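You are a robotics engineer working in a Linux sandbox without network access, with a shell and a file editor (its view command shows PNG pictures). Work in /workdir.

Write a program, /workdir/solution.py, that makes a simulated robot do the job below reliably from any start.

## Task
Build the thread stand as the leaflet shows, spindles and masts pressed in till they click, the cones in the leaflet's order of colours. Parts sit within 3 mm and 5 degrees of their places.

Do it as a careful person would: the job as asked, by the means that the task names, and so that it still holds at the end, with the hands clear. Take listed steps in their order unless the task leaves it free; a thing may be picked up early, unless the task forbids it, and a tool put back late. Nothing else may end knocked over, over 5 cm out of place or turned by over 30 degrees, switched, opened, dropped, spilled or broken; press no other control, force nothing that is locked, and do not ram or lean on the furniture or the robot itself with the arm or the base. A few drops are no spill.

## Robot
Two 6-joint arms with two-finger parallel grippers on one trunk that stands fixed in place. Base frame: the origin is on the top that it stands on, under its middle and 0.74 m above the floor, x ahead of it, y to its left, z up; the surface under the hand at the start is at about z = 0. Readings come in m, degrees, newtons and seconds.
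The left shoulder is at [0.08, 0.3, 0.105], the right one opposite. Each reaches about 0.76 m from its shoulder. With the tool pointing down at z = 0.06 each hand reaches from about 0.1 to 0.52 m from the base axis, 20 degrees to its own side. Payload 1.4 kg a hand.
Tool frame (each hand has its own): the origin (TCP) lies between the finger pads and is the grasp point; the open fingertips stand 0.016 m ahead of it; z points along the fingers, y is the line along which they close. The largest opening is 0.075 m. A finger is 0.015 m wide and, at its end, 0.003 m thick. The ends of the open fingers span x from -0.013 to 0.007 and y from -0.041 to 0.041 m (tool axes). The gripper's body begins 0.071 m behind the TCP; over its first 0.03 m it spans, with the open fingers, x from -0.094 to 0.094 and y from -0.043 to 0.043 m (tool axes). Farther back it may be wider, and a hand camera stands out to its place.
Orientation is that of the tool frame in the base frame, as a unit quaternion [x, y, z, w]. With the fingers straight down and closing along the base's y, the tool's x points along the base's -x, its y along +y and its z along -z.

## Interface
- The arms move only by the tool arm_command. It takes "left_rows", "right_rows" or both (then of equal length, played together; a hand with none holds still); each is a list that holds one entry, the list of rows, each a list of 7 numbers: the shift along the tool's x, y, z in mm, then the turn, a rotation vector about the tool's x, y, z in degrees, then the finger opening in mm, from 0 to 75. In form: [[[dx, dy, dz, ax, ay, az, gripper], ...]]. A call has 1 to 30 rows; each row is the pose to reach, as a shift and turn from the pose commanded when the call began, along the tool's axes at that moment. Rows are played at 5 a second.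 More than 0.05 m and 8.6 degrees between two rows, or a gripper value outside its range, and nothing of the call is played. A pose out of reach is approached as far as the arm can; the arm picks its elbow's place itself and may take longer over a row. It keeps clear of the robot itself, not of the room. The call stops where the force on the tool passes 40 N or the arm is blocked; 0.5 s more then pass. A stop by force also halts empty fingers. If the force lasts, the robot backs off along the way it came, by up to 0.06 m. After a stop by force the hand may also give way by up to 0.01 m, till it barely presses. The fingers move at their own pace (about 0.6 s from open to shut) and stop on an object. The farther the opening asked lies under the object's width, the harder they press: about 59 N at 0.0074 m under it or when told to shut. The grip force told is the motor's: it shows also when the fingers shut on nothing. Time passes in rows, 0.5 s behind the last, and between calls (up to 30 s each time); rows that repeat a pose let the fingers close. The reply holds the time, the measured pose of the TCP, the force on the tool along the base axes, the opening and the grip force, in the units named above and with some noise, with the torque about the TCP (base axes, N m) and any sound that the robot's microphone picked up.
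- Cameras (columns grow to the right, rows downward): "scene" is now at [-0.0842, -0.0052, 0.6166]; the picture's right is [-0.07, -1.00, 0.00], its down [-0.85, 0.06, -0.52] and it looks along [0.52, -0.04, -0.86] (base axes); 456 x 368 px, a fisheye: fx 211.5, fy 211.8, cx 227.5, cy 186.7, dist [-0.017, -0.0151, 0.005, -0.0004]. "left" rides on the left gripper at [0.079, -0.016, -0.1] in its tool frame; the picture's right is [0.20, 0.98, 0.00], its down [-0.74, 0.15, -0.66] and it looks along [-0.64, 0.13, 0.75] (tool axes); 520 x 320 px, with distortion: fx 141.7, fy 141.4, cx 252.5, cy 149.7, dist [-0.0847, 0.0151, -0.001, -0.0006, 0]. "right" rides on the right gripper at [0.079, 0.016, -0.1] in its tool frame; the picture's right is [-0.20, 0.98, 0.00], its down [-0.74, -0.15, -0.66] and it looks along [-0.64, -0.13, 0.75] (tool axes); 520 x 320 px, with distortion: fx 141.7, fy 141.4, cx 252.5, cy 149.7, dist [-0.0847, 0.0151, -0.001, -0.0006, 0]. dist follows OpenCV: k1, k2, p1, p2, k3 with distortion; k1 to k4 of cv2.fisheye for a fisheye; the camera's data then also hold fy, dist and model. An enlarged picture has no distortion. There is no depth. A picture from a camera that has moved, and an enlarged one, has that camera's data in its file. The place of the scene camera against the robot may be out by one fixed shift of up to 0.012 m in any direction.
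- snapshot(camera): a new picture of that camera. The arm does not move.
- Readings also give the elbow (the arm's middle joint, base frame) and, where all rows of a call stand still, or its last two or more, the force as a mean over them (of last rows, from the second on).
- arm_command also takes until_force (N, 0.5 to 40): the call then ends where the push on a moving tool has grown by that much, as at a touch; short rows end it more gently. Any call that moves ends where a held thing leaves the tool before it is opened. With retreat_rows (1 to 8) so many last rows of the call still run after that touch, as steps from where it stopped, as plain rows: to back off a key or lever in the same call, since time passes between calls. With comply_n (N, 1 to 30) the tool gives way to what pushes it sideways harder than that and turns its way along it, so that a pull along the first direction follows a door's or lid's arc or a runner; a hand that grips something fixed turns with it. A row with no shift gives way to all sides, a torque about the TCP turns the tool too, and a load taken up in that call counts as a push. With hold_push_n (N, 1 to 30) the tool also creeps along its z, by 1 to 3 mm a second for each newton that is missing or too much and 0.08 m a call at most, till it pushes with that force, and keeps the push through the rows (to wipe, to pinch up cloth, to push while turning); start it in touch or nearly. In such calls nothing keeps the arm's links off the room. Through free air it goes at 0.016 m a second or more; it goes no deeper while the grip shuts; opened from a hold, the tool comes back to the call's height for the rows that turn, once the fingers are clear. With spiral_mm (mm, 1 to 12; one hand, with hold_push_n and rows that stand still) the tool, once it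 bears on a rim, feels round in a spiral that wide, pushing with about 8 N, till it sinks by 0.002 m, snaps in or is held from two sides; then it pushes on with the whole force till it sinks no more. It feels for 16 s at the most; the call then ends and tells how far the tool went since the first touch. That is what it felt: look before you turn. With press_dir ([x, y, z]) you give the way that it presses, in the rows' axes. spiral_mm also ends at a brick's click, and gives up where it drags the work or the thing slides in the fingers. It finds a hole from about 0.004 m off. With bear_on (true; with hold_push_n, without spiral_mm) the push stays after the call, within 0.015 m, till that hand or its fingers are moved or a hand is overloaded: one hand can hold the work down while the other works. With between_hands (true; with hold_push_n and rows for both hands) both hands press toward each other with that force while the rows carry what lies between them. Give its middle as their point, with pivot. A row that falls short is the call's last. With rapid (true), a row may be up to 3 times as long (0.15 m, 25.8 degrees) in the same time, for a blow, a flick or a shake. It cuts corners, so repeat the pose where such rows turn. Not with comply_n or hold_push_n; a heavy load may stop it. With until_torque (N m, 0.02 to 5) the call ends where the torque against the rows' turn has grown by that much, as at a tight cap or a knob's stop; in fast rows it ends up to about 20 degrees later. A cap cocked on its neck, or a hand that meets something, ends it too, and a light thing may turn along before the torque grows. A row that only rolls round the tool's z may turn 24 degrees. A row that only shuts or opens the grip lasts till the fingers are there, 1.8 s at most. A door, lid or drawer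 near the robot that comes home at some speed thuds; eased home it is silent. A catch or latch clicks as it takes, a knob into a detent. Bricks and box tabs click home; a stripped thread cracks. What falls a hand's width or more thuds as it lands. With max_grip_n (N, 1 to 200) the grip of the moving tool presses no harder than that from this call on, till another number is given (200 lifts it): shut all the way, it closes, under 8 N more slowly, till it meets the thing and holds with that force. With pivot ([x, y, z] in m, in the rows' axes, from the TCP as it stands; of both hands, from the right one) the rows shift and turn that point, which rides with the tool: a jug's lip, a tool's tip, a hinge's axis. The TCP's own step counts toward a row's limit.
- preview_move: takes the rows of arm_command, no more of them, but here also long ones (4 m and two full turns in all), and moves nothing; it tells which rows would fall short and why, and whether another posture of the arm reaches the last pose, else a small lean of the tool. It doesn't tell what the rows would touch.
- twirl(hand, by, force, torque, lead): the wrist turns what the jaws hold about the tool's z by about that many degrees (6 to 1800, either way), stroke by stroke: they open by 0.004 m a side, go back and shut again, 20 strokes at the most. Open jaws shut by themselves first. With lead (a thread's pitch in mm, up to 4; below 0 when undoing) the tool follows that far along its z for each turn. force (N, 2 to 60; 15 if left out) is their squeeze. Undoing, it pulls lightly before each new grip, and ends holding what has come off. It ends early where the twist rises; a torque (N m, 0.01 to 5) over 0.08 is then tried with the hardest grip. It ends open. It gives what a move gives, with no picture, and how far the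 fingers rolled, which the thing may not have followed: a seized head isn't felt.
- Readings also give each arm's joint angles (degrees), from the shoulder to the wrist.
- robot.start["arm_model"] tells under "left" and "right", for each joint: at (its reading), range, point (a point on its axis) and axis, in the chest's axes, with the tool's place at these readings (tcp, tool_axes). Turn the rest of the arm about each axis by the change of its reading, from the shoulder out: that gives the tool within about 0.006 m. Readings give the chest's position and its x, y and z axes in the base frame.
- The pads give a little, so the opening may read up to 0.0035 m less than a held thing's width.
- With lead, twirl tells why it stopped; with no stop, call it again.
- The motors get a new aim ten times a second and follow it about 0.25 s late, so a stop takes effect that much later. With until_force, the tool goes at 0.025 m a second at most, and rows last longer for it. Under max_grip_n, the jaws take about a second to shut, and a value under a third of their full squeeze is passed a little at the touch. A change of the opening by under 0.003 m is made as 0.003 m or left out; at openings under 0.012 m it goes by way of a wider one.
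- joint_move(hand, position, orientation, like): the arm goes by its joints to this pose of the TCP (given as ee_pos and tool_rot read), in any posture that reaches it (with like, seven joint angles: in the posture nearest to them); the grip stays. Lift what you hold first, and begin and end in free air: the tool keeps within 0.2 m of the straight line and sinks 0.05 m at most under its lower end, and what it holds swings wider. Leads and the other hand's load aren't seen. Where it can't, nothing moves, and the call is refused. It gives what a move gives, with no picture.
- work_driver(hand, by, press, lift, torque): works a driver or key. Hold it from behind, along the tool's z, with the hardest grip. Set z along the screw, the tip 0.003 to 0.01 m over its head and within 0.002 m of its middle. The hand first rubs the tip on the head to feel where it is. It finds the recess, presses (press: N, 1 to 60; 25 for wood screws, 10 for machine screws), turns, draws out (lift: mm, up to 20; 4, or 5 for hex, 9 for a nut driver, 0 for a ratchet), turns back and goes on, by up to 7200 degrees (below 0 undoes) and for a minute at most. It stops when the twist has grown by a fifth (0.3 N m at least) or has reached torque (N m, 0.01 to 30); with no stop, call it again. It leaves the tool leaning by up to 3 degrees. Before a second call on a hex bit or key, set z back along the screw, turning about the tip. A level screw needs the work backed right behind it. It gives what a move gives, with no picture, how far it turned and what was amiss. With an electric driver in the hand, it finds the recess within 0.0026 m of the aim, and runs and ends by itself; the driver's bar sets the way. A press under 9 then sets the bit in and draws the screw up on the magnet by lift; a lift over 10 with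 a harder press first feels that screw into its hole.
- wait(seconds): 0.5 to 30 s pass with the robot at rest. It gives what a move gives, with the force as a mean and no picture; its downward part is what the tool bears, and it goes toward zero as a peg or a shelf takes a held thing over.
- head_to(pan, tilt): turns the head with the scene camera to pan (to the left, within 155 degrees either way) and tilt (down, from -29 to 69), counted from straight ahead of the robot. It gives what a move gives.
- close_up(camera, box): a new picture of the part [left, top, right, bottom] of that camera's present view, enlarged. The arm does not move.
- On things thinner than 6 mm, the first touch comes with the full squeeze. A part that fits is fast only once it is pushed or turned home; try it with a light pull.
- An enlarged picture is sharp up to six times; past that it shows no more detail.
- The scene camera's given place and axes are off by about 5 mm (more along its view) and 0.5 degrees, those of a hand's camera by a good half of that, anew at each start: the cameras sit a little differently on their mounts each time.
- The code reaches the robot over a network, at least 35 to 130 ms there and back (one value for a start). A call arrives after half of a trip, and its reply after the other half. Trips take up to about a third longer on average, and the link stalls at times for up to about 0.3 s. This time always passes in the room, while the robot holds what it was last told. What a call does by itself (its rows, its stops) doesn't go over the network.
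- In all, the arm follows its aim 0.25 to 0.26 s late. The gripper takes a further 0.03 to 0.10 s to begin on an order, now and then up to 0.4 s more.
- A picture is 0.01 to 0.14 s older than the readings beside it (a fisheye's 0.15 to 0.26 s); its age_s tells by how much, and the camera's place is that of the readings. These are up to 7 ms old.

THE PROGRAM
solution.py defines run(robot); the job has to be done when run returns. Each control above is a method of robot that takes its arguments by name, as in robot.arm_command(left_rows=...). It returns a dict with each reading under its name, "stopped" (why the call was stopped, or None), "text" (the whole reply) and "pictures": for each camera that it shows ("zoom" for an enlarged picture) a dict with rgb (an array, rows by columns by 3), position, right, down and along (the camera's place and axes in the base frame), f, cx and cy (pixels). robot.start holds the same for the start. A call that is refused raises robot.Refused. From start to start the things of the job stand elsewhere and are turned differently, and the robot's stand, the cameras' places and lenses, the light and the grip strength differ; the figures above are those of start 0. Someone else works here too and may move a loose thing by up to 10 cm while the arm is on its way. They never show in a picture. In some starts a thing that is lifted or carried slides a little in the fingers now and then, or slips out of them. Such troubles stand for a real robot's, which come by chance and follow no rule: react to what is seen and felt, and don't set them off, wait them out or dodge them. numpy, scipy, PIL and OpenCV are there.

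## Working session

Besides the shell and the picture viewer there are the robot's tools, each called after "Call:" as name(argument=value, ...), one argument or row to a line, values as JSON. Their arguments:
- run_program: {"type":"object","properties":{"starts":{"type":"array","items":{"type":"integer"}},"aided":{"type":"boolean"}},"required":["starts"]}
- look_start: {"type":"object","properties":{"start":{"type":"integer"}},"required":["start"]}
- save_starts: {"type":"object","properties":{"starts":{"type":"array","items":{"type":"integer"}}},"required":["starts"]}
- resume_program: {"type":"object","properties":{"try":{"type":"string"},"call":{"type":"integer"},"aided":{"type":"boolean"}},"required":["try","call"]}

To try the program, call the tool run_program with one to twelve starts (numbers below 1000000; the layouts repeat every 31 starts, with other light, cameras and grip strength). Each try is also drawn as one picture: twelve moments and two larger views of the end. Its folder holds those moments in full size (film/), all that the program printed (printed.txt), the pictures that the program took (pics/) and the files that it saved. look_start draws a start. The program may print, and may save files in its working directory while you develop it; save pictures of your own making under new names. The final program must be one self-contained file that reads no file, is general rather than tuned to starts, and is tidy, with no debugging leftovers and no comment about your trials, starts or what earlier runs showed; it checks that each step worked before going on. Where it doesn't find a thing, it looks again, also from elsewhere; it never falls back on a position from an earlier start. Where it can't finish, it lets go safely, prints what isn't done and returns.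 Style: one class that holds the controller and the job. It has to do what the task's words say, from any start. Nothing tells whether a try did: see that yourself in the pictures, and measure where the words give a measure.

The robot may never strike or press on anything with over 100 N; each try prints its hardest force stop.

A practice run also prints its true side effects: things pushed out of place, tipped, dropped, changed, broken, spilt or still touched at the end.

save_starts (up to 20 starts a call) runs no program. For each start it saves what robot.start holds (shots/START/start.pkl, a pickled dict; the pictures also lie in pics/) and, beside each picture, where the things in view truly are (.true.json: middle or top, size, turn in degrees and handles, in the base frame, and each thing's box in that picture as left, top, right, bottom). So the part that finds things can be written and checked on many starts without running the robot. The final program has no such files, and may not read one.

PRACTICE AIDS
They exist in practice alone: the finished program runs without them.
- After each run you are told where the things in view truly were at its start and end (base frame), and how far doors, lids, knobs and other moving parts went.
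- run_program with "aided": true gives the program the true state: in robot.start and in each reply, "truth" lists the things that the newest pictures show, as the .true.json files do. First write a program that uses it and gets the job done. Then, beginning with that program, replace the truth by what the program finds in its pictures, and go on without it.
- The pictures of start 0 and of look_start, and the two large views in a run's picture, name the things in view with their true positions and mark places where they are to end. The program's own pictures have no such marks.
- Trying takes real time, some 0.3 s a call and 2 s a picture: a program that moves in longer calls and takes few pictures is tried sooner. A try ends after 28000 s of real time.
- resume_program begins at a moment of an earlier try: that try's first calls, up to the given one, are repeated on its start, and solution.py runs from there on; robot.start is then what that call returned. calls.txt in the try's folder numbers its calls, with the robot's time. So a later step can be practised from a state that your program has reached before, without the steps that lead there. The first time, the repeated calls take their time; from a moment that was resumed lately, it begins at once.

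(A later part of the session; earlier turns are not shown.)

```bash
cd /workdir && cat src/70_job.py | sed -n 1,520p
```

```text
# ---------------------------------------------------------------- the job

class Hitch(Exception):
    """A step did not go as it should."""


@contextmanager
def forgiving():
    """A hitch ends this block, and the job goes on."""
    try:
        yield
    except Hitch as hitch:
        print(f'trying again: {hitch}')


@contextmanager
def shunning(arm, T):
    """If this block fails for any reason but a slip, later plans prefer other poses than T."""
    try:
        yield
    except Hitch as hitch:
        arm.shunned += [] if 'left the tool' in str(hitch) else [T] * (3 if 'reach' in str(hitch) else 1)
        raise


class Slot:
    """A place for a part: its pose in the base's frame, and how far above it the part engages."""

    def __init__(self, name, kind, T, entry=0.0, colour=None):
        self.name, self.kind, self.T, self.entry, self.colour = name, kind, T, entry, colour or COLOUR_OF[kind]
        self.pressed = self.done = False

    def part(self, base):
        return Thing(self.kind, base @ self.T, colour=self.colour)


def stand_slots(colours):
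    """The places on the stand, in the leaflet's order."""
    steps = [('spindle', SPINDLE_HOLES, -0.016, 0.016), ('holder', SPINDLE_HOLES, 0.0, 0.085),
             ('cone', SPINDLE_HOLES, 0.0045, 0.08), ('mast', MAST_HOLES, -0.016, 0.016)]
    slots = [Slot(f'{kind} {k + 1}', kind, pose(hole + height * UP), entry, colours[k] if kind == 'cone' else None)
             for kind, holes, height, entry in steps for k, hole in enumerate(holes)]
    for slot in slots:
        slot.pressed = slot.colour == 'steel'
    return slots + [Slot('the guide bar', 'bar', pose(0.134 * UP), 0.018)]


SQUEEZE = {'spindle': 200, 'mast': 200, 'holder': 25, 'cone': 20, 'bar': 40}
PARKED = np.array([98.0, 12.0, 55.0, 80.0, 0.0, 0.0])
LOOKOUTS = [('right', 0.06, -0.28, 0), ('right', 0.09, -0.15, 70), ('right', -0.12, -0.3, -10), ('right', -0.2, -0.1, 80),
            ('left', 0.09, 0.2, -70), ('left', 0.03, 0.3, 0), ('left', -0.15, 0.4, 30), ('left', -0.2, 0.12, -80)]
ROUNDS, REGRIP = 60, 3.0


class Job:
    def __init__(self, robot):
        self.robot = robot
        self.arms = [ArmState(hand, robot.start) for hand in ('right', 'left')]
        self.scene = self.base = self.bench = self.rack = None
        self.fixtures = HEAD_POST + [arm_links(hand, PARKED)[0] for hand in SIDE]
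        self.loose, self.slots = [], []
        self.clicked = False

    # ------------------------------------------------------------ moving

    def call(self, name, **arguments):
        reply = getattr(self.robot, name)(**arguments)
        for arm in self.arms:
            arm.update(reply)
        heard = [line for line in reply['text'].splitlines() if line.startswith('heard')]
        self.clicked |= any('snap' in line or 'click' in line for line in heard)
        return reply

    def play(self, arm, poses, **options):
        """Commands these poses, in rows short enough."""
        path = []
        for before, T in zip([arm.command] + poses, poses):
            distance, angle = gap(before, T)
            count = int(max(distance / 0.045, angle / 8)) + 1
            path += [blend(before, T, (k + 1) / count) for k in range(count)]
        for first in range(0, len(path), 30):
            steps = [inverse(arm.command) @ T for T in path[first:first + 30]]
            rows = [np.r_[1000 * D[:3, 3], np.degrees(rotvec(D[:3, :3])), 1000 * arm.opening].tolist() for D in steps]
            try:
                reply = self.call('arm_command', **{arm.hand + '_rows': [rows]}, **options)
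            except self.robot.Refused as refusal:
                raise Hitch(f'a move was refused: {refusal}')
            arm.command = path[first:first + 30][-1]
            if reply['stopped'] or 'out of reach' in reply['text']:
                arm.command, arm.in_step = arm.read.copy(), False
                if 'left the tool' in reply['text']:
                    arm.held = None
                raise Hitch(f"the {arm.hand} arm stopped: {reply['stopped'] or 'out of reach'}")

    def follow(self, arm, poses):
        """Takes the tool through these true poses; each joint's command leads by its friction and its load."""
        q, commands = arm.q, []
        lead = joints_for(arm.hand, arm.command) - bearing(arm, q)
        for T in poses:
            before, q = q, arm.joints_to(T)
            lead = np.clip(np.clip(lead, -FRICTION, FRICTION) + 4 * (q - before), -FRICTION, FRICTION)
            commands.append(tool_pose(arm.hand, bearing(arm, q) + lead))
        self.play(arm, commands + commands[-1:])

    def glide(self, arm, T, step=0.012):
        """Goes straight to T."""
        start = arm.tool
        distance, angle = gap(start, T)
        count = int(max(distance / step, angle / 4)) + 1
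        self.follow(arm, [blend(start, T, (k + 1) / count) for k in range(count)])

    def travel(self, arm, T):
        """Goes to T round whatever is in the way."""
        points = hand_points(arm.hand, round(1000 * max(arm.width, arm.opening)))
        if arm.held:
            points = np.vstack([points, apply(arm.held.T, arm.held.surface(0.008))])
        path = route(arm.hand, arm.tool, T, points, self.obstacles())
        self.follow(arm, [tool_pose(arm.hand, q) for q in path[1:]])

    def settle(self, arm, T, points, tolerance):
        """Brings these points of the tool where pose T has them, moving as few joints as will do."""
        boost, last = np.zeros(6), np.zeros(6)
        weights = np.r_[np.tile([2 / tolerance, 2 / tolerance, 1000], len(points)), 170, 170, 125]
        for _ in range(8):
            now = arm.tool
            misses, twist = apply(T, points) - apply(now, points), difference(T, now)[3:]
            if (np.linalg.norm(misses[:, :2], axis=1).max() < tolerance and abs(misses[:, 2]).max() < 0.002
                    and np.linalg.norm(twist) < np.radians(1)):
                return
            _, origins, axes = arm_chain(arm.hand, arm.q)
            J = np.vstack([joint_twists(origins, axes, p)[:3] for p in apply(now, points)] + [axes.T])
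            J, wanted, options = np.radians(J) * weights[:, None], np.r_[misses.ravel(), twist] * weights, []
            for use in np.array(list(product((True, False), repeat=6))[:-1]):
                step = np.zeros(6)
                step[use] = np.linalg.lstsq(J[:, use], wanted, rcond=None)[0]
                options.append((((J @ step - wanted) ** 2).sum() + 0.01 * (J[:, use] ** 2).sum(), step))
            step = min(options, key=lambda option: option[0])[1]
            way, before = np.sign(step), arm.q
            boost = np.where(way == last, boost, 0)
            idle = np.clip(joints_for(arm.hand, arm.command) - bearing(arm, before), -0.7 * FRICTION, 0.7 * FRICTION)
            q = bearing(arm, before) + np.where(way != 0, step + way * (FRICTION + boost), idle)
            self.play(arm, [tool_pose(arm.hand, np.clip(q, JOINT_LOW, JOINT_HIGH))])
            boost, last = boost + 0.12 * ((arm.q - before) * way < 0.5 * abs(step)), way

    def set_fingers(self, arm, opening, **options):
        arm.opening = opening
        self.play(arm, [arm.command], **options)

    def regain_step(self, arm):
        """After a stop the commanded pose is not exactly known; a joint move on the spot sets it anew."""
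        T = shifted(arm.read, 0.002 * UP)
        try:
            self.call('joint_move', hand=arm.hand, position=T[:3, 3].tolist(),
                      orientation=Rot.from_matrix(T[:3, :3]).as_quat().tolist())
            arm.command, arm.in_step = T, True
        except self.robot.Refused:
            pass

    def rise(self, arm, height):
        start = arm.tool
        self.follow(arm, [tool_pose(arm.hand, raised(arm.hand, start, h)) for h in np.arange(0.01, height, 0.02)])
        if not arm.in_step:
            self.regain_step(arm)

    def hover(self, arm, point, yaw, tilt):
        """Goes to a point given in the workplace's frame; the hand leans more where it has to."""
        T = pose(apply(self.bench, point), tool_axes(yaw, tilt))
        self.travel(arm, tool_pose(arm.hand, raised(arm.hand, T, 0)))
        self.register(arm)

    def park(self, arm):
        T = tool_pose(arm.hand, PARKED * [SIDE[arm.hand], 1, 1, 1, 1, 1])
        if gap(arm.tool, T)[0] > 0.04:
            self.travel(arm, T)

    # ------------------------------------------------------------ seeing

    def built(self):
        return [slot.part(self.base) for slot in self.slots if slot.done]

    def things(self, but=None):
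        stand = [Thing('base', self.base)] + self.built() if self.base is not None else []
        return [t for t in stand + self.loose + ([self.rack] if self.rack else []) if t is not but]

    def obstacles(self, but=None):
        return self.fixtures + self.things(but)

    def floor(self, point):
        """The height of what a thing at this place rests on."""
        supports = [Thing('mat', self.bench, [MAT]), Thing('base', self.base)] + ([self.rack] if self.rack else [])
        return max([0.0] + [t.box[1, 2] for t in supports if t.distance(np.r_[point[:2], MAT_Z]) < 0.001])

    def zoom(self, arm, points, margin=0.0):
        """An enlarged picture of these points, by this arm's camera or, for None, by the scene camera."""
        wide = View(arm.lens, arm.camera_at(arm.q)[0]) if arm else self.scene
        points = np.array([p + d for p in points for d in margin * np.vstack([np.eye(3), -np.eye(3)])])
        points = points[(points - wide.eye) @ wide.T[:3, 2] > 0.5 * np.linalg.norm(points - wide.eye, axis=1)]
        if len(points) == 0:
            return None
        uv = np.clip(wide.project(points), 0, [wide.w, wide.h])
        box = np.r_[np.floor(uv.min(0)), np.ceil(uv.max(0))].astype(int)
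        if min(box[2:] - box[:2]) < 8:
            return None
        picture = self.robot.close_up(camera=arm.hand if arm else 'scene', box=box.tolist())['pictures']['zoom']
        view = View(picture, wide.T, arm.white if arm else self.scene.white)
        view.cover = list(HEAD_POST)
        for other in self.arms:
            solids, links = hand_solids(other.hand, other.width), arm_links(other.hand, other.q + np.degrees(other.x[:6]))
            view.cover += [Thing('robot', other.tool, solids[:7] if other is arm else solids)]
            view.cover += links[:2] if other is arm else links
        return view

    def sight(self, guess, reaches):
        """The base's pose near this guess, as the scene camera sees it, or None."""
        view = self.zoom(None, apply(guess, BASE_CORNERS), 0.015 + reaches[0])
        sighting = view and next(filter(None, (sight_base(view, guess, reach) for reach in reaches)), None)
        if sighting is None or sighting.marks < 3:
            return None

        def misses(x):
            return sighting.misses(self.scene.T, nudged(guess, np.array([x[0], x[1], 0, 0, 0, x[2]])))
        x = least_squares(misses, np.zeros(3), x_scale=0.01, loss='soft_l1', f_scale=0.4).x
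        return nudged(guess, np.array([x[0], x[1], 0, 0, 0, x[2]])) if np.median(abs(misses(x))) < 0.5 else None

    def track_base(self, far=False):
        """Finds where the base lies now; with `far` also where it has been moved a long way."""
        base = self.sight(self.base, (0.006, 0.02))
        if base is None and far:
            base = next(filter(lambda T: T is not None, (self.sight(T, (0.03,)) for T in base_guesses(self.overview()))), None)
        if base is not None:
            self.base = base

    def register(self, arm):
        """Lets the hand's camera see the base, to learn where the hand truly is."""
        view = self.zoom(arm, apply(self.base, BASE_TOP), 0.012)
        if view is None:
            return False
        sighting = sight_base(view, self.base, min(0.05, 2.5 * arm.doubt(self.base[:3, 3]) + 0.004))
        if sighting is None or not arm.learn(arm.joints_of(view.data), sighting.view.T, sighting.information(self.base)):
            return False
        if arm.white is None:
            arm.white = white_of(sighting.view, self.base)
        return True

    def views_of(self, arm, thing, margin):
        views = [self.zoom(camera, thing.points(), margin) for camera in ([arm, None] if arm else [None])]
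        return [view for view in views if view]

    def look_at(self, part, arm=None):
        """The loose part as it lies now, or None if it is not there."""
        views, others = self.views_of(arm, part, 0.02), self.things(part)
        found = fit(part, views, resting_spread(part, 0.005), others)
        if arm and (part.lean > 25 or found.match < 0.45):
            free = fit(fit(part, views, motions(0.007, 7), others), views, motions(0.003, 3), others)
            found = max(found, free, key=lambda f: f.match)
        if part.kind == 'bar':
            rolls = [found] + [fit(found.turned([0, 1, 0], roll), views, resting_spread(found, 0.003), others)
                               for roll in (90, 180, 270)]
            found = max(rolls, key=lambda f: f.match * (0.3 + np.mean([eyelet_share(v, f) for v in views] or [0])))
        if part.kind == 'mast' and part.lean > 45:
            found = max(found, fit(found.turned([1, 0, 0], 180), views, motions(0.002, 1), others), key=lambda f: f.match)
        return found if found.match > LEAST_MATCH[part.kind] else None

    def search(self, overview, arm, kind, colour, count):
        """Looks closely at each patch of the colour in the overview, till `count` such parts are known."""
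        part, found = Thing(kind, np.eye(4), colour=colour), []
        printed = [t for t in self.fixtures if t.kind == 'leaflet']
        alike = [t for t in self.things() if t.colour == part.colour or t.kind == 'base' and kind != 'holder']
        area = Thing('area', self.bench, [OWN_AREA])
        for point in patches(overview, part.colour, 0.008, area, printed + alike)[:count + 4] if count > 0 else ():
            if any(t.distance(point) < 0.012 for t in found):
                continue
            view = self.zoom(arm, [point], 1.3 * part.radius + 0.01)
            thing = view and identify(part, view, point, self.things() + found, self.floor)
            if thing and area.distance(thing.centre * [1, 1, 0]) < 0.005 and min(
                    t.distance(thing.centre) for t in self.things() + found + printed) > 0.004:
                found.append(thing)
            if sum(t.match > 0.5 for t in found) >= count:
                break
        return sorted(found, key=lambda t: -t.match)[:max(count, 0)]

    def overview(self, arm=None):
        return self.zoom(arm, apply(self.bench, OWN_AREA.surface(0.05)))

    def missing(self, kind, colour=None):
        """How many such parts are neither on the stand nor known to lie anywhere."""
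        return (sum(slot.kind == kind and colour in (None, slot.colour) for slot in self.slots)
                - sum(thing.kind == kind and colour in (None, thing.colour) for thing in self.things()))

    def search_rack(self, overview):
        """Finds the rack, and the rods that stand in it."""
        racks = [self.rack and self.look_at(self.rack)]
        self.rack = None
        self.rack = racks[0] or next(iter(self.search(overview, None, 'rack', None, 1)), None)
        for kind, socket in RACK_SOCKETS if self.rack else ():
            rod = Thing(kind, self.rack.T @ pose(socket))
            if self.missing(kind) > 0 and all(gap(t.T, rod.T)[0] > 0.01 for t in self.loose):
                self.replace(rod, self.look_at(rod))

    def search_rods(self, arm):
        """Looks for rods that lie about."""
        pass

    def survey(self, arm=None):
        """Checks that the loose parts are where they were, and looks for those that are missing."""
        overview = self.overview(arm)
        if overview is None:
            return
        for part in [t for t in self.loose if t.colour != 'steel' and arm is None]:
            now = fit(part, [overview], resting_spread(part, 0.002), self.things(part), 1)
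            if now.seen > 0.3 and (now.match < 0.3 or gap(now.T, part.T)[0] > 0.006):
                self.replace(part, self.look_at(part))
        for kind, colour in [('bar', None), ('holder', None)] + [('cone', colour) for colour in THREADS]:
            self.loose += self.search(overview, arm, kind, colour, self.missing(kind, colour))
        if arm is None and max(map(self.missing, RODS)) > 0:
            self.search_rack(overview)
        self.search_rods(arm)

    def seek(self, kinds):
        """Looks round with the hands' cameras till no part of these kinds is missing."""
        for hand, x, y, yaw in LOOKOUTS:
            if max(map(self.missing, kinds)) <= 0:
                break
            arm, other = sorted(self.arms, key=lambda a: a.hand != hand)
            self.park(other)
            self.hover(arm, [x, y, 0.21], yaw, 25)
            self.survey(arm)
        for arm in self.arms:
            self.park(arm)

    def replace(self, part, now):
        self.loose = [t for t in self.loose if t is not part] + ([now] if now else [])

    def inspect(self):
        """Looks whether the uppermost parts sit in their places. One that is caught out of it counts as loose."""
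        done = [slot for slot in self.slots if slot.done]
        if not done:
            return
        view = self.zoom(None, np.vstack([part.outline for part in self.built()]), 0.015)
        for k, slot in enumerate(done):
            if any(np.allclose(slot.T[:2, 3], later.T[:2, 3]) and later.kind != 'bar' for later in done[k + 1:]):
                continue
            part = slot.part(self.base)
            now = fit(part, [view], motions([0.001, 0.001, 0.003], [2, 2, 0.3]), self.things(), 2)
            if not seated(now, part):
                now = fit(part, self.views_of(None, part, 0.05), motions([0.002, 0.002, 0.015], [5, 5, 1]), self.things())
                slot.done = seated(now, part) or now.seen < 0.2
                if not slot.done and now.match > 0.45:
                    self.loose.append(now)

    def gauge(self, arm):
        """Measures how the part lies in the fingers."""
        for widen in (1, 3, 8):
            tool = arm.tool
            part = arm.held.at(tool @ arm.held.T)
            spread = motions(np.array([0.002 * widen, 0.0007, 0.002 * widen]), [0.7, 2.5 * widen, 0.7], tool[:3, :3],
                             tool[:3, 3], part.centre)
            found = fit(part, self.views_of(arm, part, 0.008 * widen), spread)
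            if found.match > (0.4 if part.kind in RODS else 0.26):
                arm.held = found.at(inverse(tool) @ found.T)
                return True
        return False

    # ------------------------------------------------------------ getting ready

    def calibrate_mount(self, arm):
        """Finds how the camera sits on the hand, by the fingertips against the wall."""
        for yaw in (10, -10, 25):
            yaw *= SIDE[arm.hand]
            self.travel(arm, pose(arm_foot(arm.hand) + turn(UP, yaw) @ [0.3, 0, 0.32], tool_axes(yaw, 78)))
            view = self.zoom(arm, apply(arm.tool, fingertips(arm.width)), 0.014)
            mount = mount_from_fingertips(View(view.data, arm.given_mount), arm.width)
            if mount is not None:
                arm.mount = mount
                return

    def find_base(self):
        for pan, tilt in ((-5, 55), (15, 55), (-25, 50)):
            self.call('head_to', pan=pan, tilt=tilt)
            self.scene = View(self.robot.snapshot(camera='scene')['pictures']['scene'])
            for guess in base_guesses(self.scene):
                sighting = sight_base(self.zoom(None, apply(guess, BASE_CORNERS), 0.03), guess, 0.04)
                if sighting and sighting.marks >= 9:
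                    self.base = level_frame(self.scene.T @ inverse(sighting.view.T) @ guess)
                    self.scene = self.scene.moved(self.base @ inverse(guess) @ sighting.view.T)
                    sighting = sight_base(self.zoom(None, apply(self.base, BASE_CORNERS), 0.015), self.base, 0.006)
                    self.scene = View(self.scene.data, sighting.view.T, white_of(sighting.view, self.base))
                    return
        raise Hitch('the base is not to be seen')

    def read_leaflet(self):
        leaflet = next(t for t in self.fixtures if t.kind == 'leaflet')
        for points in (apply(leaflet.T, LEAFLET_CONES.reshape(-1, 3)), leaflet.outline):
            order = colour_order(self.zoom(None, points, 0.02), leaflet.T)
            if order:
                return order
        raise Hitch('the colours on the leaflet could not be read')

    def calibrate_arm(self, arm):
        """Shows the base to the hand's camera from several sides."""
        side = SIDE[arm.hand]
        for place, yaw, tilt in (([0.0, 0.05, 0.24], 0, 35), ([0.0, -0.03, 0.19], 25, 40), ([0.05, 0.1, 0.19], -20, 25),
                                 ([0.0, 0.0, 0.16], 0, 25)):
            point = np.array(place) * [1, side, 1]
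            self.hover(arm, point, heading(apply(self.bench, point) - arm_foot(arm.hand)) + yaw * side, tilt)
        self.park(arm)
        if arm.white is None:
            raise Hitch(f'the {arm.hand} camera does not see the base')

    def prepare(self):
        for arm in self.arms:
            self.rise(arm, 0.2)
            self.calibrate_mount(arm)
            self.park(arm)
        self.find_base()
        self.bench = self.base
        self.fixtures += [Thing('ground', np.eye(4), [Block((-0.3, 1), (-1, 1), (-0.2, 0))]),
                          Thing('ground', self.bench, [MAT]), Thing('rest', self.bench, BAR_REST),
                          Thing('leaflet', self.bench @ LEAFLET_PLACE, [LEAFLET])]
        self.fixtures += [Thing('leaflet', self.bench @ T, [block]) for T, block in NEIGHBOURS]
        self.slots = stand_slots(self.read_leaflet())
        self.survey()
        for arm in self.arms:
            self.calibrate_arm(arm)
        self.seek(SQUEEZE)

    # ------------------------------------------------------------ choosing

    def lift_for(self, part):
        """The straight way by which a part comes free of what it stands in or on."""
        foot = apply(inverse(self.base), part.T[:3, 3])
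        entries = [slot.entry + slot.T[2, 3] - foot[2] for slot in self.slots
                   if slot.kind == part.kind and np.linalg.norm(foot[:2] - slot.T[:2, 3]) < 0.01 and part.lean < 30]
        along = part.T[:3, 2] if part.kind in RODS and part.lean < 30 else UP
        return max([0.04] + [entry + 0.018 for entry in entries]) * along

    def way_to(self, targets, arm, grip, obstacles, bound=NEVER):
        """The cheapest way to bring a part in this grip to one of the targets: slots, each with its price."""
        best = None
        for slot, price in sorted(targets, key=lambda target: target[1]):
            if price >= bound or slot.entry and not grip.camera_below and slot.kind != 'bar':
                continue
            part = slot.part(self.base)
            eased = part.kind == 'holder' and not slot.entry and part.lean < 10
            way = best_way(arm, part, grip.eased() if eased else grip, (slot.entry + 0.018 if slot.entry else 0.04) * UP,
                           obstacles, bound - price, self.scene.eye if slot.entry else None, slot.pressed)
            if way:
                bound = way.cost + price
                best = way._replace(cost=bound, slot=slot)
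        return best

    def plan(self, part, targets, arms, bound=NEVER, but=None):
        """The cheapest plan to take the part to one of the targets."""
        best, obstacles, lift = None, self.obstacles(but or part), self.lift_for(part)
        least = min([NEVER] + [price for _, price in targets])
        for grip, arm in product(grips(part.kind), arms):
            left = bound - grip.cost
            take = left > least and best_way(arm, part, grip, lift, obstacles, left - least)
            put = take and self.way_to(targets, arm, grip, obstacles, left - take.cost)
            if put:
                bound = grip.cost + take.cost + put.cost
                best = Plan(bound, arm, part, grip, take, put, targets)
        return best

    def free_places(self, part):
        """Level places within easy reach that have the most room round them."""
        others = [t for t in self.obstacles(part) if t.kind != 'ground']
        places = grid(np.arange(-0.28, 0.16, 0.02), np.arange(-0.36, 0.52, 0.02), MAT_Z - BASE_Z).reshape(-1, 3)
        to_edge = abs(Block(*zip(MAT.low[:2], MAT.high[:2]), (-1, 1)).distance(places))
        places = apply(self.bench, places[to_edge > 0.03])
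        reach = np.min([abs(np.linalg.norm((places - arm_foot(hand))[:, :2], axis=1) - 0.31) for hand in SIDE], axis=0)
        room = np.min([t.distance(places + 0.01 * UP) for t in others], axis=0)
        merit = np.minimum(room, 0.09) - 0.3 * np.maximum(reach - 0.04, 0)
        for _ in range(4):
            place = places[np.argmax(merit)]
            merit[np.linalg.norm(places - place, axis=1) < 0.11] = -1
            yield place

    def spots(self, part, lying):
        """Slots where the part may be set down for a while, lying or standing."""
        poses, entry, turns = [], 0.0, resting_turns(part.kind, heading(self.bench[:3, 1]))
        if part.kind in RODS and not lying:
            poses, entry = [self.rack.T @ pose(at) for kind, at in RACK_SOCKETS if self.rack and kind == part.kind], 0.018
        elif part.kind == 'bar' and not lying:
            poses = [self.bench @ BAR_ON_REST]
        else:
            for place, R in product(self.free_places(part), turns if part.kind == 'bar' else turns[1:] if lying else turns[:1]):
                height = self.floor(place) - ((part.corners - part.middle) @ R.T)[:, 2].min()
                poses.append(pose(np.r_[place[:2], height] - R @ part.middle, R))
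        others = [t for t in self.obstacles(part) if t.kind not in ('ground', 'rest', 'rack' if entry else '')]
        return [Slot('a free place', part.kind, inverse(self.base) @ T, entry, part.colour) for T in poses
                if clearances(part.at(T).points()[None], others)[0] > 0.012]

    def detour(self, part, targets, bound):
        """A plan that first sets the part down where it is better to take."""
        best, aside = None, []
        for lying in (False, True):
            onward, limit = targets + aside, bound - REGRIP
            for spot in self.spots(part, lying):
                then = self.plan(spot.part(self.base), onward, self.arms, limit, part)
                if then:
                    aside, limit = aside + [(spot, REGRIP + then.cost)], min(limit, then.cost + 3)
            best = self.plan(part, aside, self.arms, bound) or best
            bound = best.cost if best else bound
        return best

    def choose(self, slots):
        """The plan for the next part of this step. What lies on the base is in the way, and goes first."""
        parts = [t for t in self.loose if t.kind == slots[0].kind]
        in_way = [t for t in parts if Thing('base', self.base).distance(t.points()).min() < 0.003 and t.centre[2] > BASE_Z]
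        options = []
        for part in sorted(in_way or parts, key=lambda t: (t.lean < 45) == (t.kind == 'cone')):
            others = [t for t in self.loose if t is not part]
            targets = [(slot, 0.0) for slot in slots if slot.colour == part.colour
                       and all(t.distance(slot.part(self.base).points(0.01)).min() > 0.002 for t in others)][:1]
            plan = self.plan(part, targets, self.arms)
            if plan and plan.cost < 5:
                return plan
```

```bash
cd /workdir && cat src/70_job.py | sed -n 520,730p; cat debug.py
```

```text
                return plan
            options.append((plan.cost if plan else NEVER, part, targets, plan))
        for cost, part, targets, plan in sorted(options, key=lambda option: option[0]):
            plan = cost > 9 and self.detour(part, targets, cost) or plan
            if plan:
                return plan
        raise Hitch(f'there is no way to take a {slots[0].kind}')

    # ------------------------------------------------------------ handling

    def approach(self, plan):
        """Brings the open hand near the part and looks at it. Gives the plan for the part as it lies now."""
        arm = plan.arm
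        for _ in range(4):
            arm.opening = arm.loose_opening = plan.take.opening
            with shunning(arm, plan.take.T):
                self.travel(arm, shifted(plan.take.T, plan.take.free))
            self.register(arm)
            before, part = plan.part, self.look_at(plan.part, arm)
            self.replace(before, part)
            if part is None:
                raise Hitch(f'a {before.kind} is not where it was')
            if gap(before.T, part.T)[0] < 0.006 and gap(before.T, part.T)[1] < 7:
                take = plan.take._replace(T=part.T @ inverse(before.T) @ plan.take.T)
                return plan._replace(part=part, take=take)
            plan = self.plan(part, plan.targets, [arm], plan.cost + 6)
            if plan is None:
                raise Hitch(f'a {part.kind} lies otherwise than thought')
        raise Hitch(f'a {part.kind} does not keep still')

    def take(self, plan):
        """Grips the part and lifts it. The fingertips touch the ground beside a lying rod."""
        arm, part, T = plan.arm, plan.part, plan.take.T
        self.glide(arm, shifted(T, 0.75 * plan.take.free))
        if part.kind in RODS and part.lean > 45:
            self.settle(arm, shifted(T, 0.15 * plan.take.free), np.zeros((1, 3)), 0.0015)
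            self.glide(arm, shifted(T, -0.004 * UP), 0.004)
        else:
            self.glide(arm, T)
            self.settle(arm, T, np.zeros((1, 3)), 0.0015)
        self.set_fingers(arm, 0.0, max_grip_n=SQUEEZE[part.kind])
        self.replace(part, None)
        if not 0.5 * plan.grip.width < arm.width < plan.grip.width + 0.005:
            raise Hitch(f'the fingers did not close on the {part.kind}')
        held, grip = inverse(arm.tool) @ part.T, inverse(part.T) @ T
        R = swing(held[:3, :3] @ grip[:3, 1], [0, 1, 0]) @ held[:3, :3]
        arm.held = part.at(pose(apply(held, grip[:3, 3]) * [1, 0, 1] - R @ grip[:3, 3], R))
        self.glide(arm, shifted(arm.tool, plan.take.carry))

    def tool_for(self, arm, goal, near):
        """The tool's pose that puts the held part at `goal`, turned about its axis to lie nearest to `near`."""
        spin = heading((inverse(goal) @ near @ arm.held.T)[:3, 0])
        if arm.held.kind == 'bar':
            spin = 180 * round(spin / 180)
        return goal @ pose([0, 0, 0], turn(UP, spin)) @ inverse(arm.held.T)

    def guiding_points(self, arm):
        return apply(arm.held.T, MAST_HOLES if arm.held.kind == 'bar' else np.zeros((1, 3)))

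    def height_over(self, arm, slot):
        return float((apply(arm.tool, self.guiding_points(arm)) - (self.base @ slot.T)[:3, 3])[:, 2].max())

    def aim(self, arm, slot, way, goal, height):
        """Holds the part exactly this high over `goal`, by sight."""
        tolerance = 0.0015 if slot.kind == 'cone' else 0.0006
        for attempt in range(5):
            self.register(arm)
            if not self.gauge(arm):
                raise Hitch(f'{slot.name} is not to be seen in the fingers')
            T = shifted(self.tool_for(arm, goal, way.T), height * UP)
            points = self.guiding_points(arm)
            misses = apply(T, points) - apply(arm.tool, points)
            if attempt and np.linalg.norm(misses[:, :2], axis=1).max() < 1.6 * tolerance and abs(misses[:, 2]).max() < 0.003:
                return
            if abs(misses).max() > 0.004:
                self.glide(arm, T)
            if attempt:
                self.settle(arm, T, points, tolerance)

    def press(self, arm, slot, way):
        """Pushes a rod straight down, harder and harder, till it clicks."""
        seat, self.clicked = self.tool_for(arm, self.base @ slot.T, way.T), False
        for force in range(6, 34, 3):
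            height = self.height_over(arm, slot)
            if self.clicked or height < -0.008:
                break
            q = pushing(arm.hand, arm.joints_to(shifted(seat, height * UP)), arm.held.T[:3, 3], force)
            self.play(arm, [tool_pose(arm.hand, np.clip(q, JOINT_LOW + 0.5, JOINT_HIGH - 0.5))] * 2)
        self.play(arm, [blend(arm.command, arm.read, t) for t in (0.4, 0.7, 0.9)])
        return self.clicked

    def insert(self, arm, way):
        """Puts the held part into or onto its place. After a miss it aims anew, and a little to the sides."""
        slot = way.slot
        along = unit((self.base @ slot.T)[:3, 3] * [1, 1, 0] - self.scene.eye * [1, 1, 0])
        across = cross(UP, along)
        for offset in (0, 0, along, -along, 0, across, -across, 2 * along, -2 * along):
            self.track_base()
            goal = shifted(self.base @ slot.T, 0.001 * offset)
            self.aim(arm, slot, way, goal, slot.entry + 0.004)
            seat, self.clicked = self.tool_for(arm, goal, way.T), False
            self.glide(arm, shifted(seat, (slot.entry - 0.01) * UP), 0.004)
            if self.height_over(arm, slot) < slot.entry - 0.0055:
                if slot.pressed:
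                    if self.clicked or self.press(arm, slot, way):
                        return
                else:
                    self.glide(arm, shifted(seat, 0.0005 * UP), 0.007)
                    if self.height_over(arm, slot) < 0.008:
                        return
            self.glide(arm, shifted(seat, (slot.entry + 0.008) * UP), 0.007)
        raise Hitch(f'{slot.name} does not go in')

    def set_down(self, arm, way):
        """Lowers the held part till it rests on the free place."""
        part = arm.held.at(way.T @ arm.held.T)
        self.glide(arm, shifted(way.T, (self.floor(part.centre) - part.box[0, 2] - 0.001) * UP), 0.006)

    def put(self, arm, targets):
        """Brings the held part to one of the targets, and lets it go there."""
        def find_way():
            return self.way_to(targets, arm, Grip(inverse(arm.held.T), arm.width + 0.0015), self.obstacles())

        for _ in range(3):
            way, before = find_way(), arm.held.T
            if way is None:
                raise Hitch(f'the {arm.held.kind} cannot be put down in this grip')
            with shunning(arm, way.T):
                self.travel(arm, shifted(way.T, way.carry))
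            self.register(arm)
            self.gauge(arm)
            if gap(before, arm.held.T)[0] < 0.006 and gap(before, arm.held.T)[1] < 6:
                break
        with shunning(arm, way.T):
            if way.slot.entry:
                self.insert(arm, way)
            else:
                self.set_down(arm, way)
        arm.held, way.slot.done = None, True
        self.set_fingers(arm, way.opening)
        self.glide(arm, shifted(arm.tool, way.free))

    def carry_out(self, plan):
        """Takes a part and puts it in its place; if that fails with the part in the hand, it is set down."""
        arm = plan.arm
        with forgiving():
            plan = self.approach(plan)
            with shunning(arm, plan.take.T):
                self.take(plan)
            self.put(arm, plan.targets)
        for aside in (False, True, True):
            with forgiving():
                if arm.held:
                    self.rise(arm, 0.04)
                    self.put(arm, [(spot, REGRIP * lying) for lying in (False, True) for spot in self.spots(arm.held, lying)]
                             if aside else plan.targets)
        self.stand_clear(arm)

    def stand_clear(self, arm):
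        """Opens the hand, lifts it off whatever it is at, and takes the arm out of the way."""
        for _ in range(3):
            with forgiving():
                part, arm.held = arm.held and arm.held.at(arm.tool @ arm.held.T), None
                if part:
                    self.glide(arm, shifted(arm.tool, (self.floor(part.centre) - part.box[0, 2]) * UP))
                if arm.opening == 0 or not arm.in_step:
                    self.set_fingers(arm, arm.loose_opening)
                    self.rise(arm, 0.08)
                return self.park(arm)

    # ------------------------------------------------------------ the whole

    def build(self):
        stuck = 0
        for _ in range(ROUNDS):
            self.track_base(far=True)
            self.inspect()
            waiting = [slot for slot in self.slots if not slot.done]
            if not waiting or stuck > 2:
                return
            kind = waiting[0].kind
            try:
                self.survey()
                self.seek([kind])
                plan = self.choose([slot for slot in waiting if slot.kind == kind])
            except Hitch as hitch:
                print(f'looking again: {hitch}')
                self.loose, stuck = [t for t in self.loose if t.kind != kind], stuck + 1
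                for arm in self.arms:
                    self.stand_clear(arm)
                continue
            self.carry_out(plan)

    def run(self):
        try:
            self.prepare()
            self.build()
        except Hitch as hitch:
            print(f'giving up: {hitch}')
        for arm in self.arms:
            self.stand_clear(arm)
        waiting = [slot.name for slot in self.slots if not slot.done]
        print('not done: ' + ', '.join(waiting or ['the stand']) if waiting or not self.slots else 'the stand is built')


def run(robot):
    Job(robot).run()


# ======== practice only
import os,time,pickle,traceback
np.set_printoptions(precision=1,suppress=True,linewidth=220)
LOG=open('log.txt','w'); os.makedirs('dbg',exist_ok=True); NC=[0]; NP=[0]; JOB=[None]; CTX=['']; DYN=[]
def log(*a): LOG.write('%4d '%NC[0]+' '.join(' '.join(str(x).split()) if isinstance(x,np.ndarray) else str(x) for x in a)+'\n'); LOG.flush()
_print=print
def print(*a):
    log('PRINT',*a)
    if not str(a[0]).startswith(('trying','looking')): _print(*a)
class Rob:
    def __init__(s,r): s.r=r; s.start=r.start; s.Refused=r.Refused; s.truth=None
    def __getattr__(s,n):
        f=getattr(s.r,n)
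        def g(**k):
            NC[0]+=1; r=f(**k)
            if 'truth' in r: s.truth=r['truth']
            if n not in('close_up','snapshot'):
                ex=[l for l in r['text'].split('\n') if l and not l.startswith(('left_','right_','chest','head ','clock','right joints','left joints','stops so far'))]
                if ex or r['stopped']: log('   TEXT',str(ex)[:200],'w',r['left_gripper_width'],r['right_gripper_width'])
            return r
        return g
def _draw(view,thing,im,col):
    for s in thing.solids:
        p=apply(inverse(view.T)@thing.T,s.corners)
        if p[:,2].min()<0.01: continue
        uv=view.project(apply(thing.T,s.corners))
        cv2.polylines(im,[np.round(cv2.convexHull(uv.astype(np.float32))*16).astype(np.int32)],True,col,1,cv2.LINE_AA,4)
def pack(v): return ({k:x for k,x in v.data.items() if k!='rgb'},cv2.imencode('.jpg',v.rgb,[1,98])[1],v.T,v.white,[(c.T,[s.corners for s in c.solids]) for c in v.cover])
def packt(L): return [(o.kind,o.colour,o.T) for o in L]
_fit=fit
def fit(thing,views,spread,others=(),levels=3):
    f=_fit(thing,views,spread,others,levels)
    if CTX[0]=='inspect' and levels==2: log('   insp',thing.kind,'d',(f.centre-thing.centre)*1000,'lean %.1f match %.2f seen %.2f'%(f.lean,f.match,f.seen))
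    if levels==3 and views:
        ims=[]
        for v in views:
            im=v.rgb.copy(); _draw(v,f,im,(255,0,255)); c=np.zeros((456,im.shape[1],3),np.uint8); c[:im.shape[0]]=im; ims.append(c)
        NP[0]+=1; name='dbg/%04d_%03d_%s'%(NC[0],NP[0],thing.kind)
        cv2.imwrite(name+'.jpg',np.hstack(ims)[...,::-1])
        if KEEP: pickle.dump((packt([thing,f]),spread,packt(others),[pack(v) for v in views]),open(name+'.pkl','wb'))
        d=difference(f.T,thing.T); log('   fit',thing.kind,'d',d[:3]*1000,np.degrees(d[3:]),'m %.2f s %.2f'%(f.match,f.seen),'nv',len(views),'c',f.centre*1000,'lean %.1f'%f.lean,terr(f))
    return f
KEEP=True
NAMES={'spindle':'spindle','mast':'mast','holder':'cone holder','cone':'machine cone','bar':'guide bar'}
def terr(f):
    T=JOB[0].robot.truth
    if not T or not hasattr(JOB[0],'to_true'): return ''
    c=apply(JOB[0].to_true,f.centre); L=[(np.linalg.norm(np.array(t['centre'])-c),t) for t in T if t['name']==NAMES.get(f.kind)]
    if not L: return ''
    e,t=min(L,key=lambda x:x[0]); return 'TE %s %s'%(' '.join(str((c-t['centre'])*1000).split()),t['tilt']) if e<0.04 else 'TE none'
def wrapm(name,pre=None,post=None):
    f=getattr(Job,name)
    def g(s,*a,**k):
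        if pre: pre(s,*a,**k)
        t=time.process_time()
        r=f(s,*a,**k)
        if post: post(s,r,time.process_time()-t,*a,**k)
        return r
    setattr(Job,name,g)
def hd(T): return 'p%s hd %.0f tilt %.0f'%(' '.join(str((T[:3,3]*1000).round()).split()),heading(T[:3,2]),angle_between(T[:3,2],-UP))
def true_base(T):
    b=[t for t in T or [] if t['name']=='stand base']
    return pose([*b[0]['centre'][:2],0.03],turn(UP,b[0]['yaw']+90))@pose([0.0087,0,0]) if b else None
def pbase(s,r,t):
    tb=true_base(s.robot.truth or s.robot.start.get('truth'))
    if tb is not None: s.to_true=tb@inverse(s.base)
    log('base',s.base[:3,3]*1000,heading(s.base[:3,0]))
wrapm('find_base',post=pbase)
wrapm('calibrate_mount',post=lambda s,r,t,a:log('mount',a.hand,(a.mount-a.given_mount)[:3,3]*1000))
wrapm('read_leaflet',post=lambda s,r,t:log('colours',r))
wrapm('search',post=lambda s,r,t,o,a,k,c,n:[log('found',f.kind,f.colour,f.centre*1000,'lean %.0f match %.2f seen %.2f'%(f.lean,f.match,f.seen),terr(f)) for f in r])
def pplan(r): return 'cost %.1f %s %s lean %.0f grip %.0f/%.0f | take %.1f %s open %.0f | put %.1f %s'%(r.cost,r.arm.hand,' '.join(str((r.part.centre*1000).round()).split()),r.part.lean,angle_between(r.grip.T[:3,2],-UP),r.grip.T[2,3]*1000,r.take.cost,hd(r.take.T),r.take.opening*1000,r.put.cost,hd(r.put.T))
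wrapm('choose',post=lambda s,r,t,sl:log('=== ',r.part.kind,r.part.colour,'->',r.put.slot.name,'%.0fs'%t,pplan(r)))
wrapm('hover',pre=lambda s,a,*x:log('  hover',a.hand,x))
B0={}
wrapm('track_base',pre=lambda s,**k:B0.update(b=s.base),post=lambda s,r,t,**k:log('  track FAILED') if s.base is B0['b'] else log('  track',difference(s.base,B0['b'])[[0,1,5]]*1000) if abs(difference(s.base,B0['b'])).max()>0.0015 else None)
wrapm('register',pre=lambda s,a:B0.update(t=a.tool),post=lambda s,r,t,a:log('  reg',r,(a.tool-B0['t'])[:3,3]*1000,'%.0f'%getattr(a,'surprise',0)))
wrapm('settle',pre=lambda s,*a:B0.update(n=NC[0]),post=lambda s,r,t,a,T,P,tol:log('  settle',NC[0]-B0['n'],((apply(T,P)-apply(a.tool,P))*1000).ravel()))
def pglide(s,r,t,a,T,*x):
    P=s.guiding_points(a) if a.held else np.zeros((1,3)); log('  glide',T[:3,3]*1000,'err',((apply(a.tool,P)-apply(T,P))*1000).ravel(),'F',a.force,'w %.1f'%(a.width*1000))
wrapm('glide',post=pglide)
wrapm('travel',post=lambda s,r,t,a,T:log('  travel',a.hand,hd(T),'err',(a.tool-T)[:3,3]*1000,'%.1fs'%t))
wrapm('set_fingers',post=lambda s,r,t,a,o,**k:log('  fingers %.1f'%(a.width*1000)))
wrapm('aim',pre=lambda s,a,sl,*x:log('  AIM',sl.name))
def ppress(s,r,t,a,*x,**k):
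    import sys
    fr=sys._getframe(); names=[]
    while fr: names.append(fr.f_code.co_name); fr=fr.f_back
    DYN.append((NC[0],a.hand,joints_for(a.hand,a.command),a.q.copy(),a.sense.copy(),a.held and (a.held.kind,a.held.centre),[n for n in names if n in('settle','glide','travel','press','insert','aim','take','put','set_fingers')],a.in_step,a.force))
    if isinstance(CTX[0],Slot): sl=CTX[0]; log('   press',(apply(a.tool,s.guiding_points(a))[0]-(s.base@sl.T)[:3,3])*1000,'F',a.force,'w %.1f'%(a.width*1000))
wrapm('play',post=ppress)
wrapm('press',pre=lambda s,a,sl,*x:CTX.__setitem__(0,sl),post=lambda *a:CTX.__setitem__(0,''))
wrapm('stand_clear',pre=lambda s,a:CTX.__setitem__(0,''))
wrapm('inspect',pre=lambda s:CTX.__setitem__(0,'inspect'),post=lambda *a:CTX.__setitem__(0,''))
def report(job):
    r=job.robot.snapshot(camera='scene'); tb=true_base(r.get('truth'))
    if tb is not None:
        log('END',' | '.join('%s %s %s'%(t['name'].split()[-1],' '.join(str((apply(inverse(tb),t['centre'])*1000).round()).split()),t['tilt']) for t in r['truth'] if t['name'] in NAMES.values()))
    pickle.dump(DYN,open('dyn.pkl','wb'))
def run(robot):
    job=JOB[0]=Job(Rob(robot))
    try: job.run()
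    except Exception: log(traceback.format_exc()); _print('CRASH',traceback.format_exc()[-150:])
    report(job)
ROUNDS=30
```

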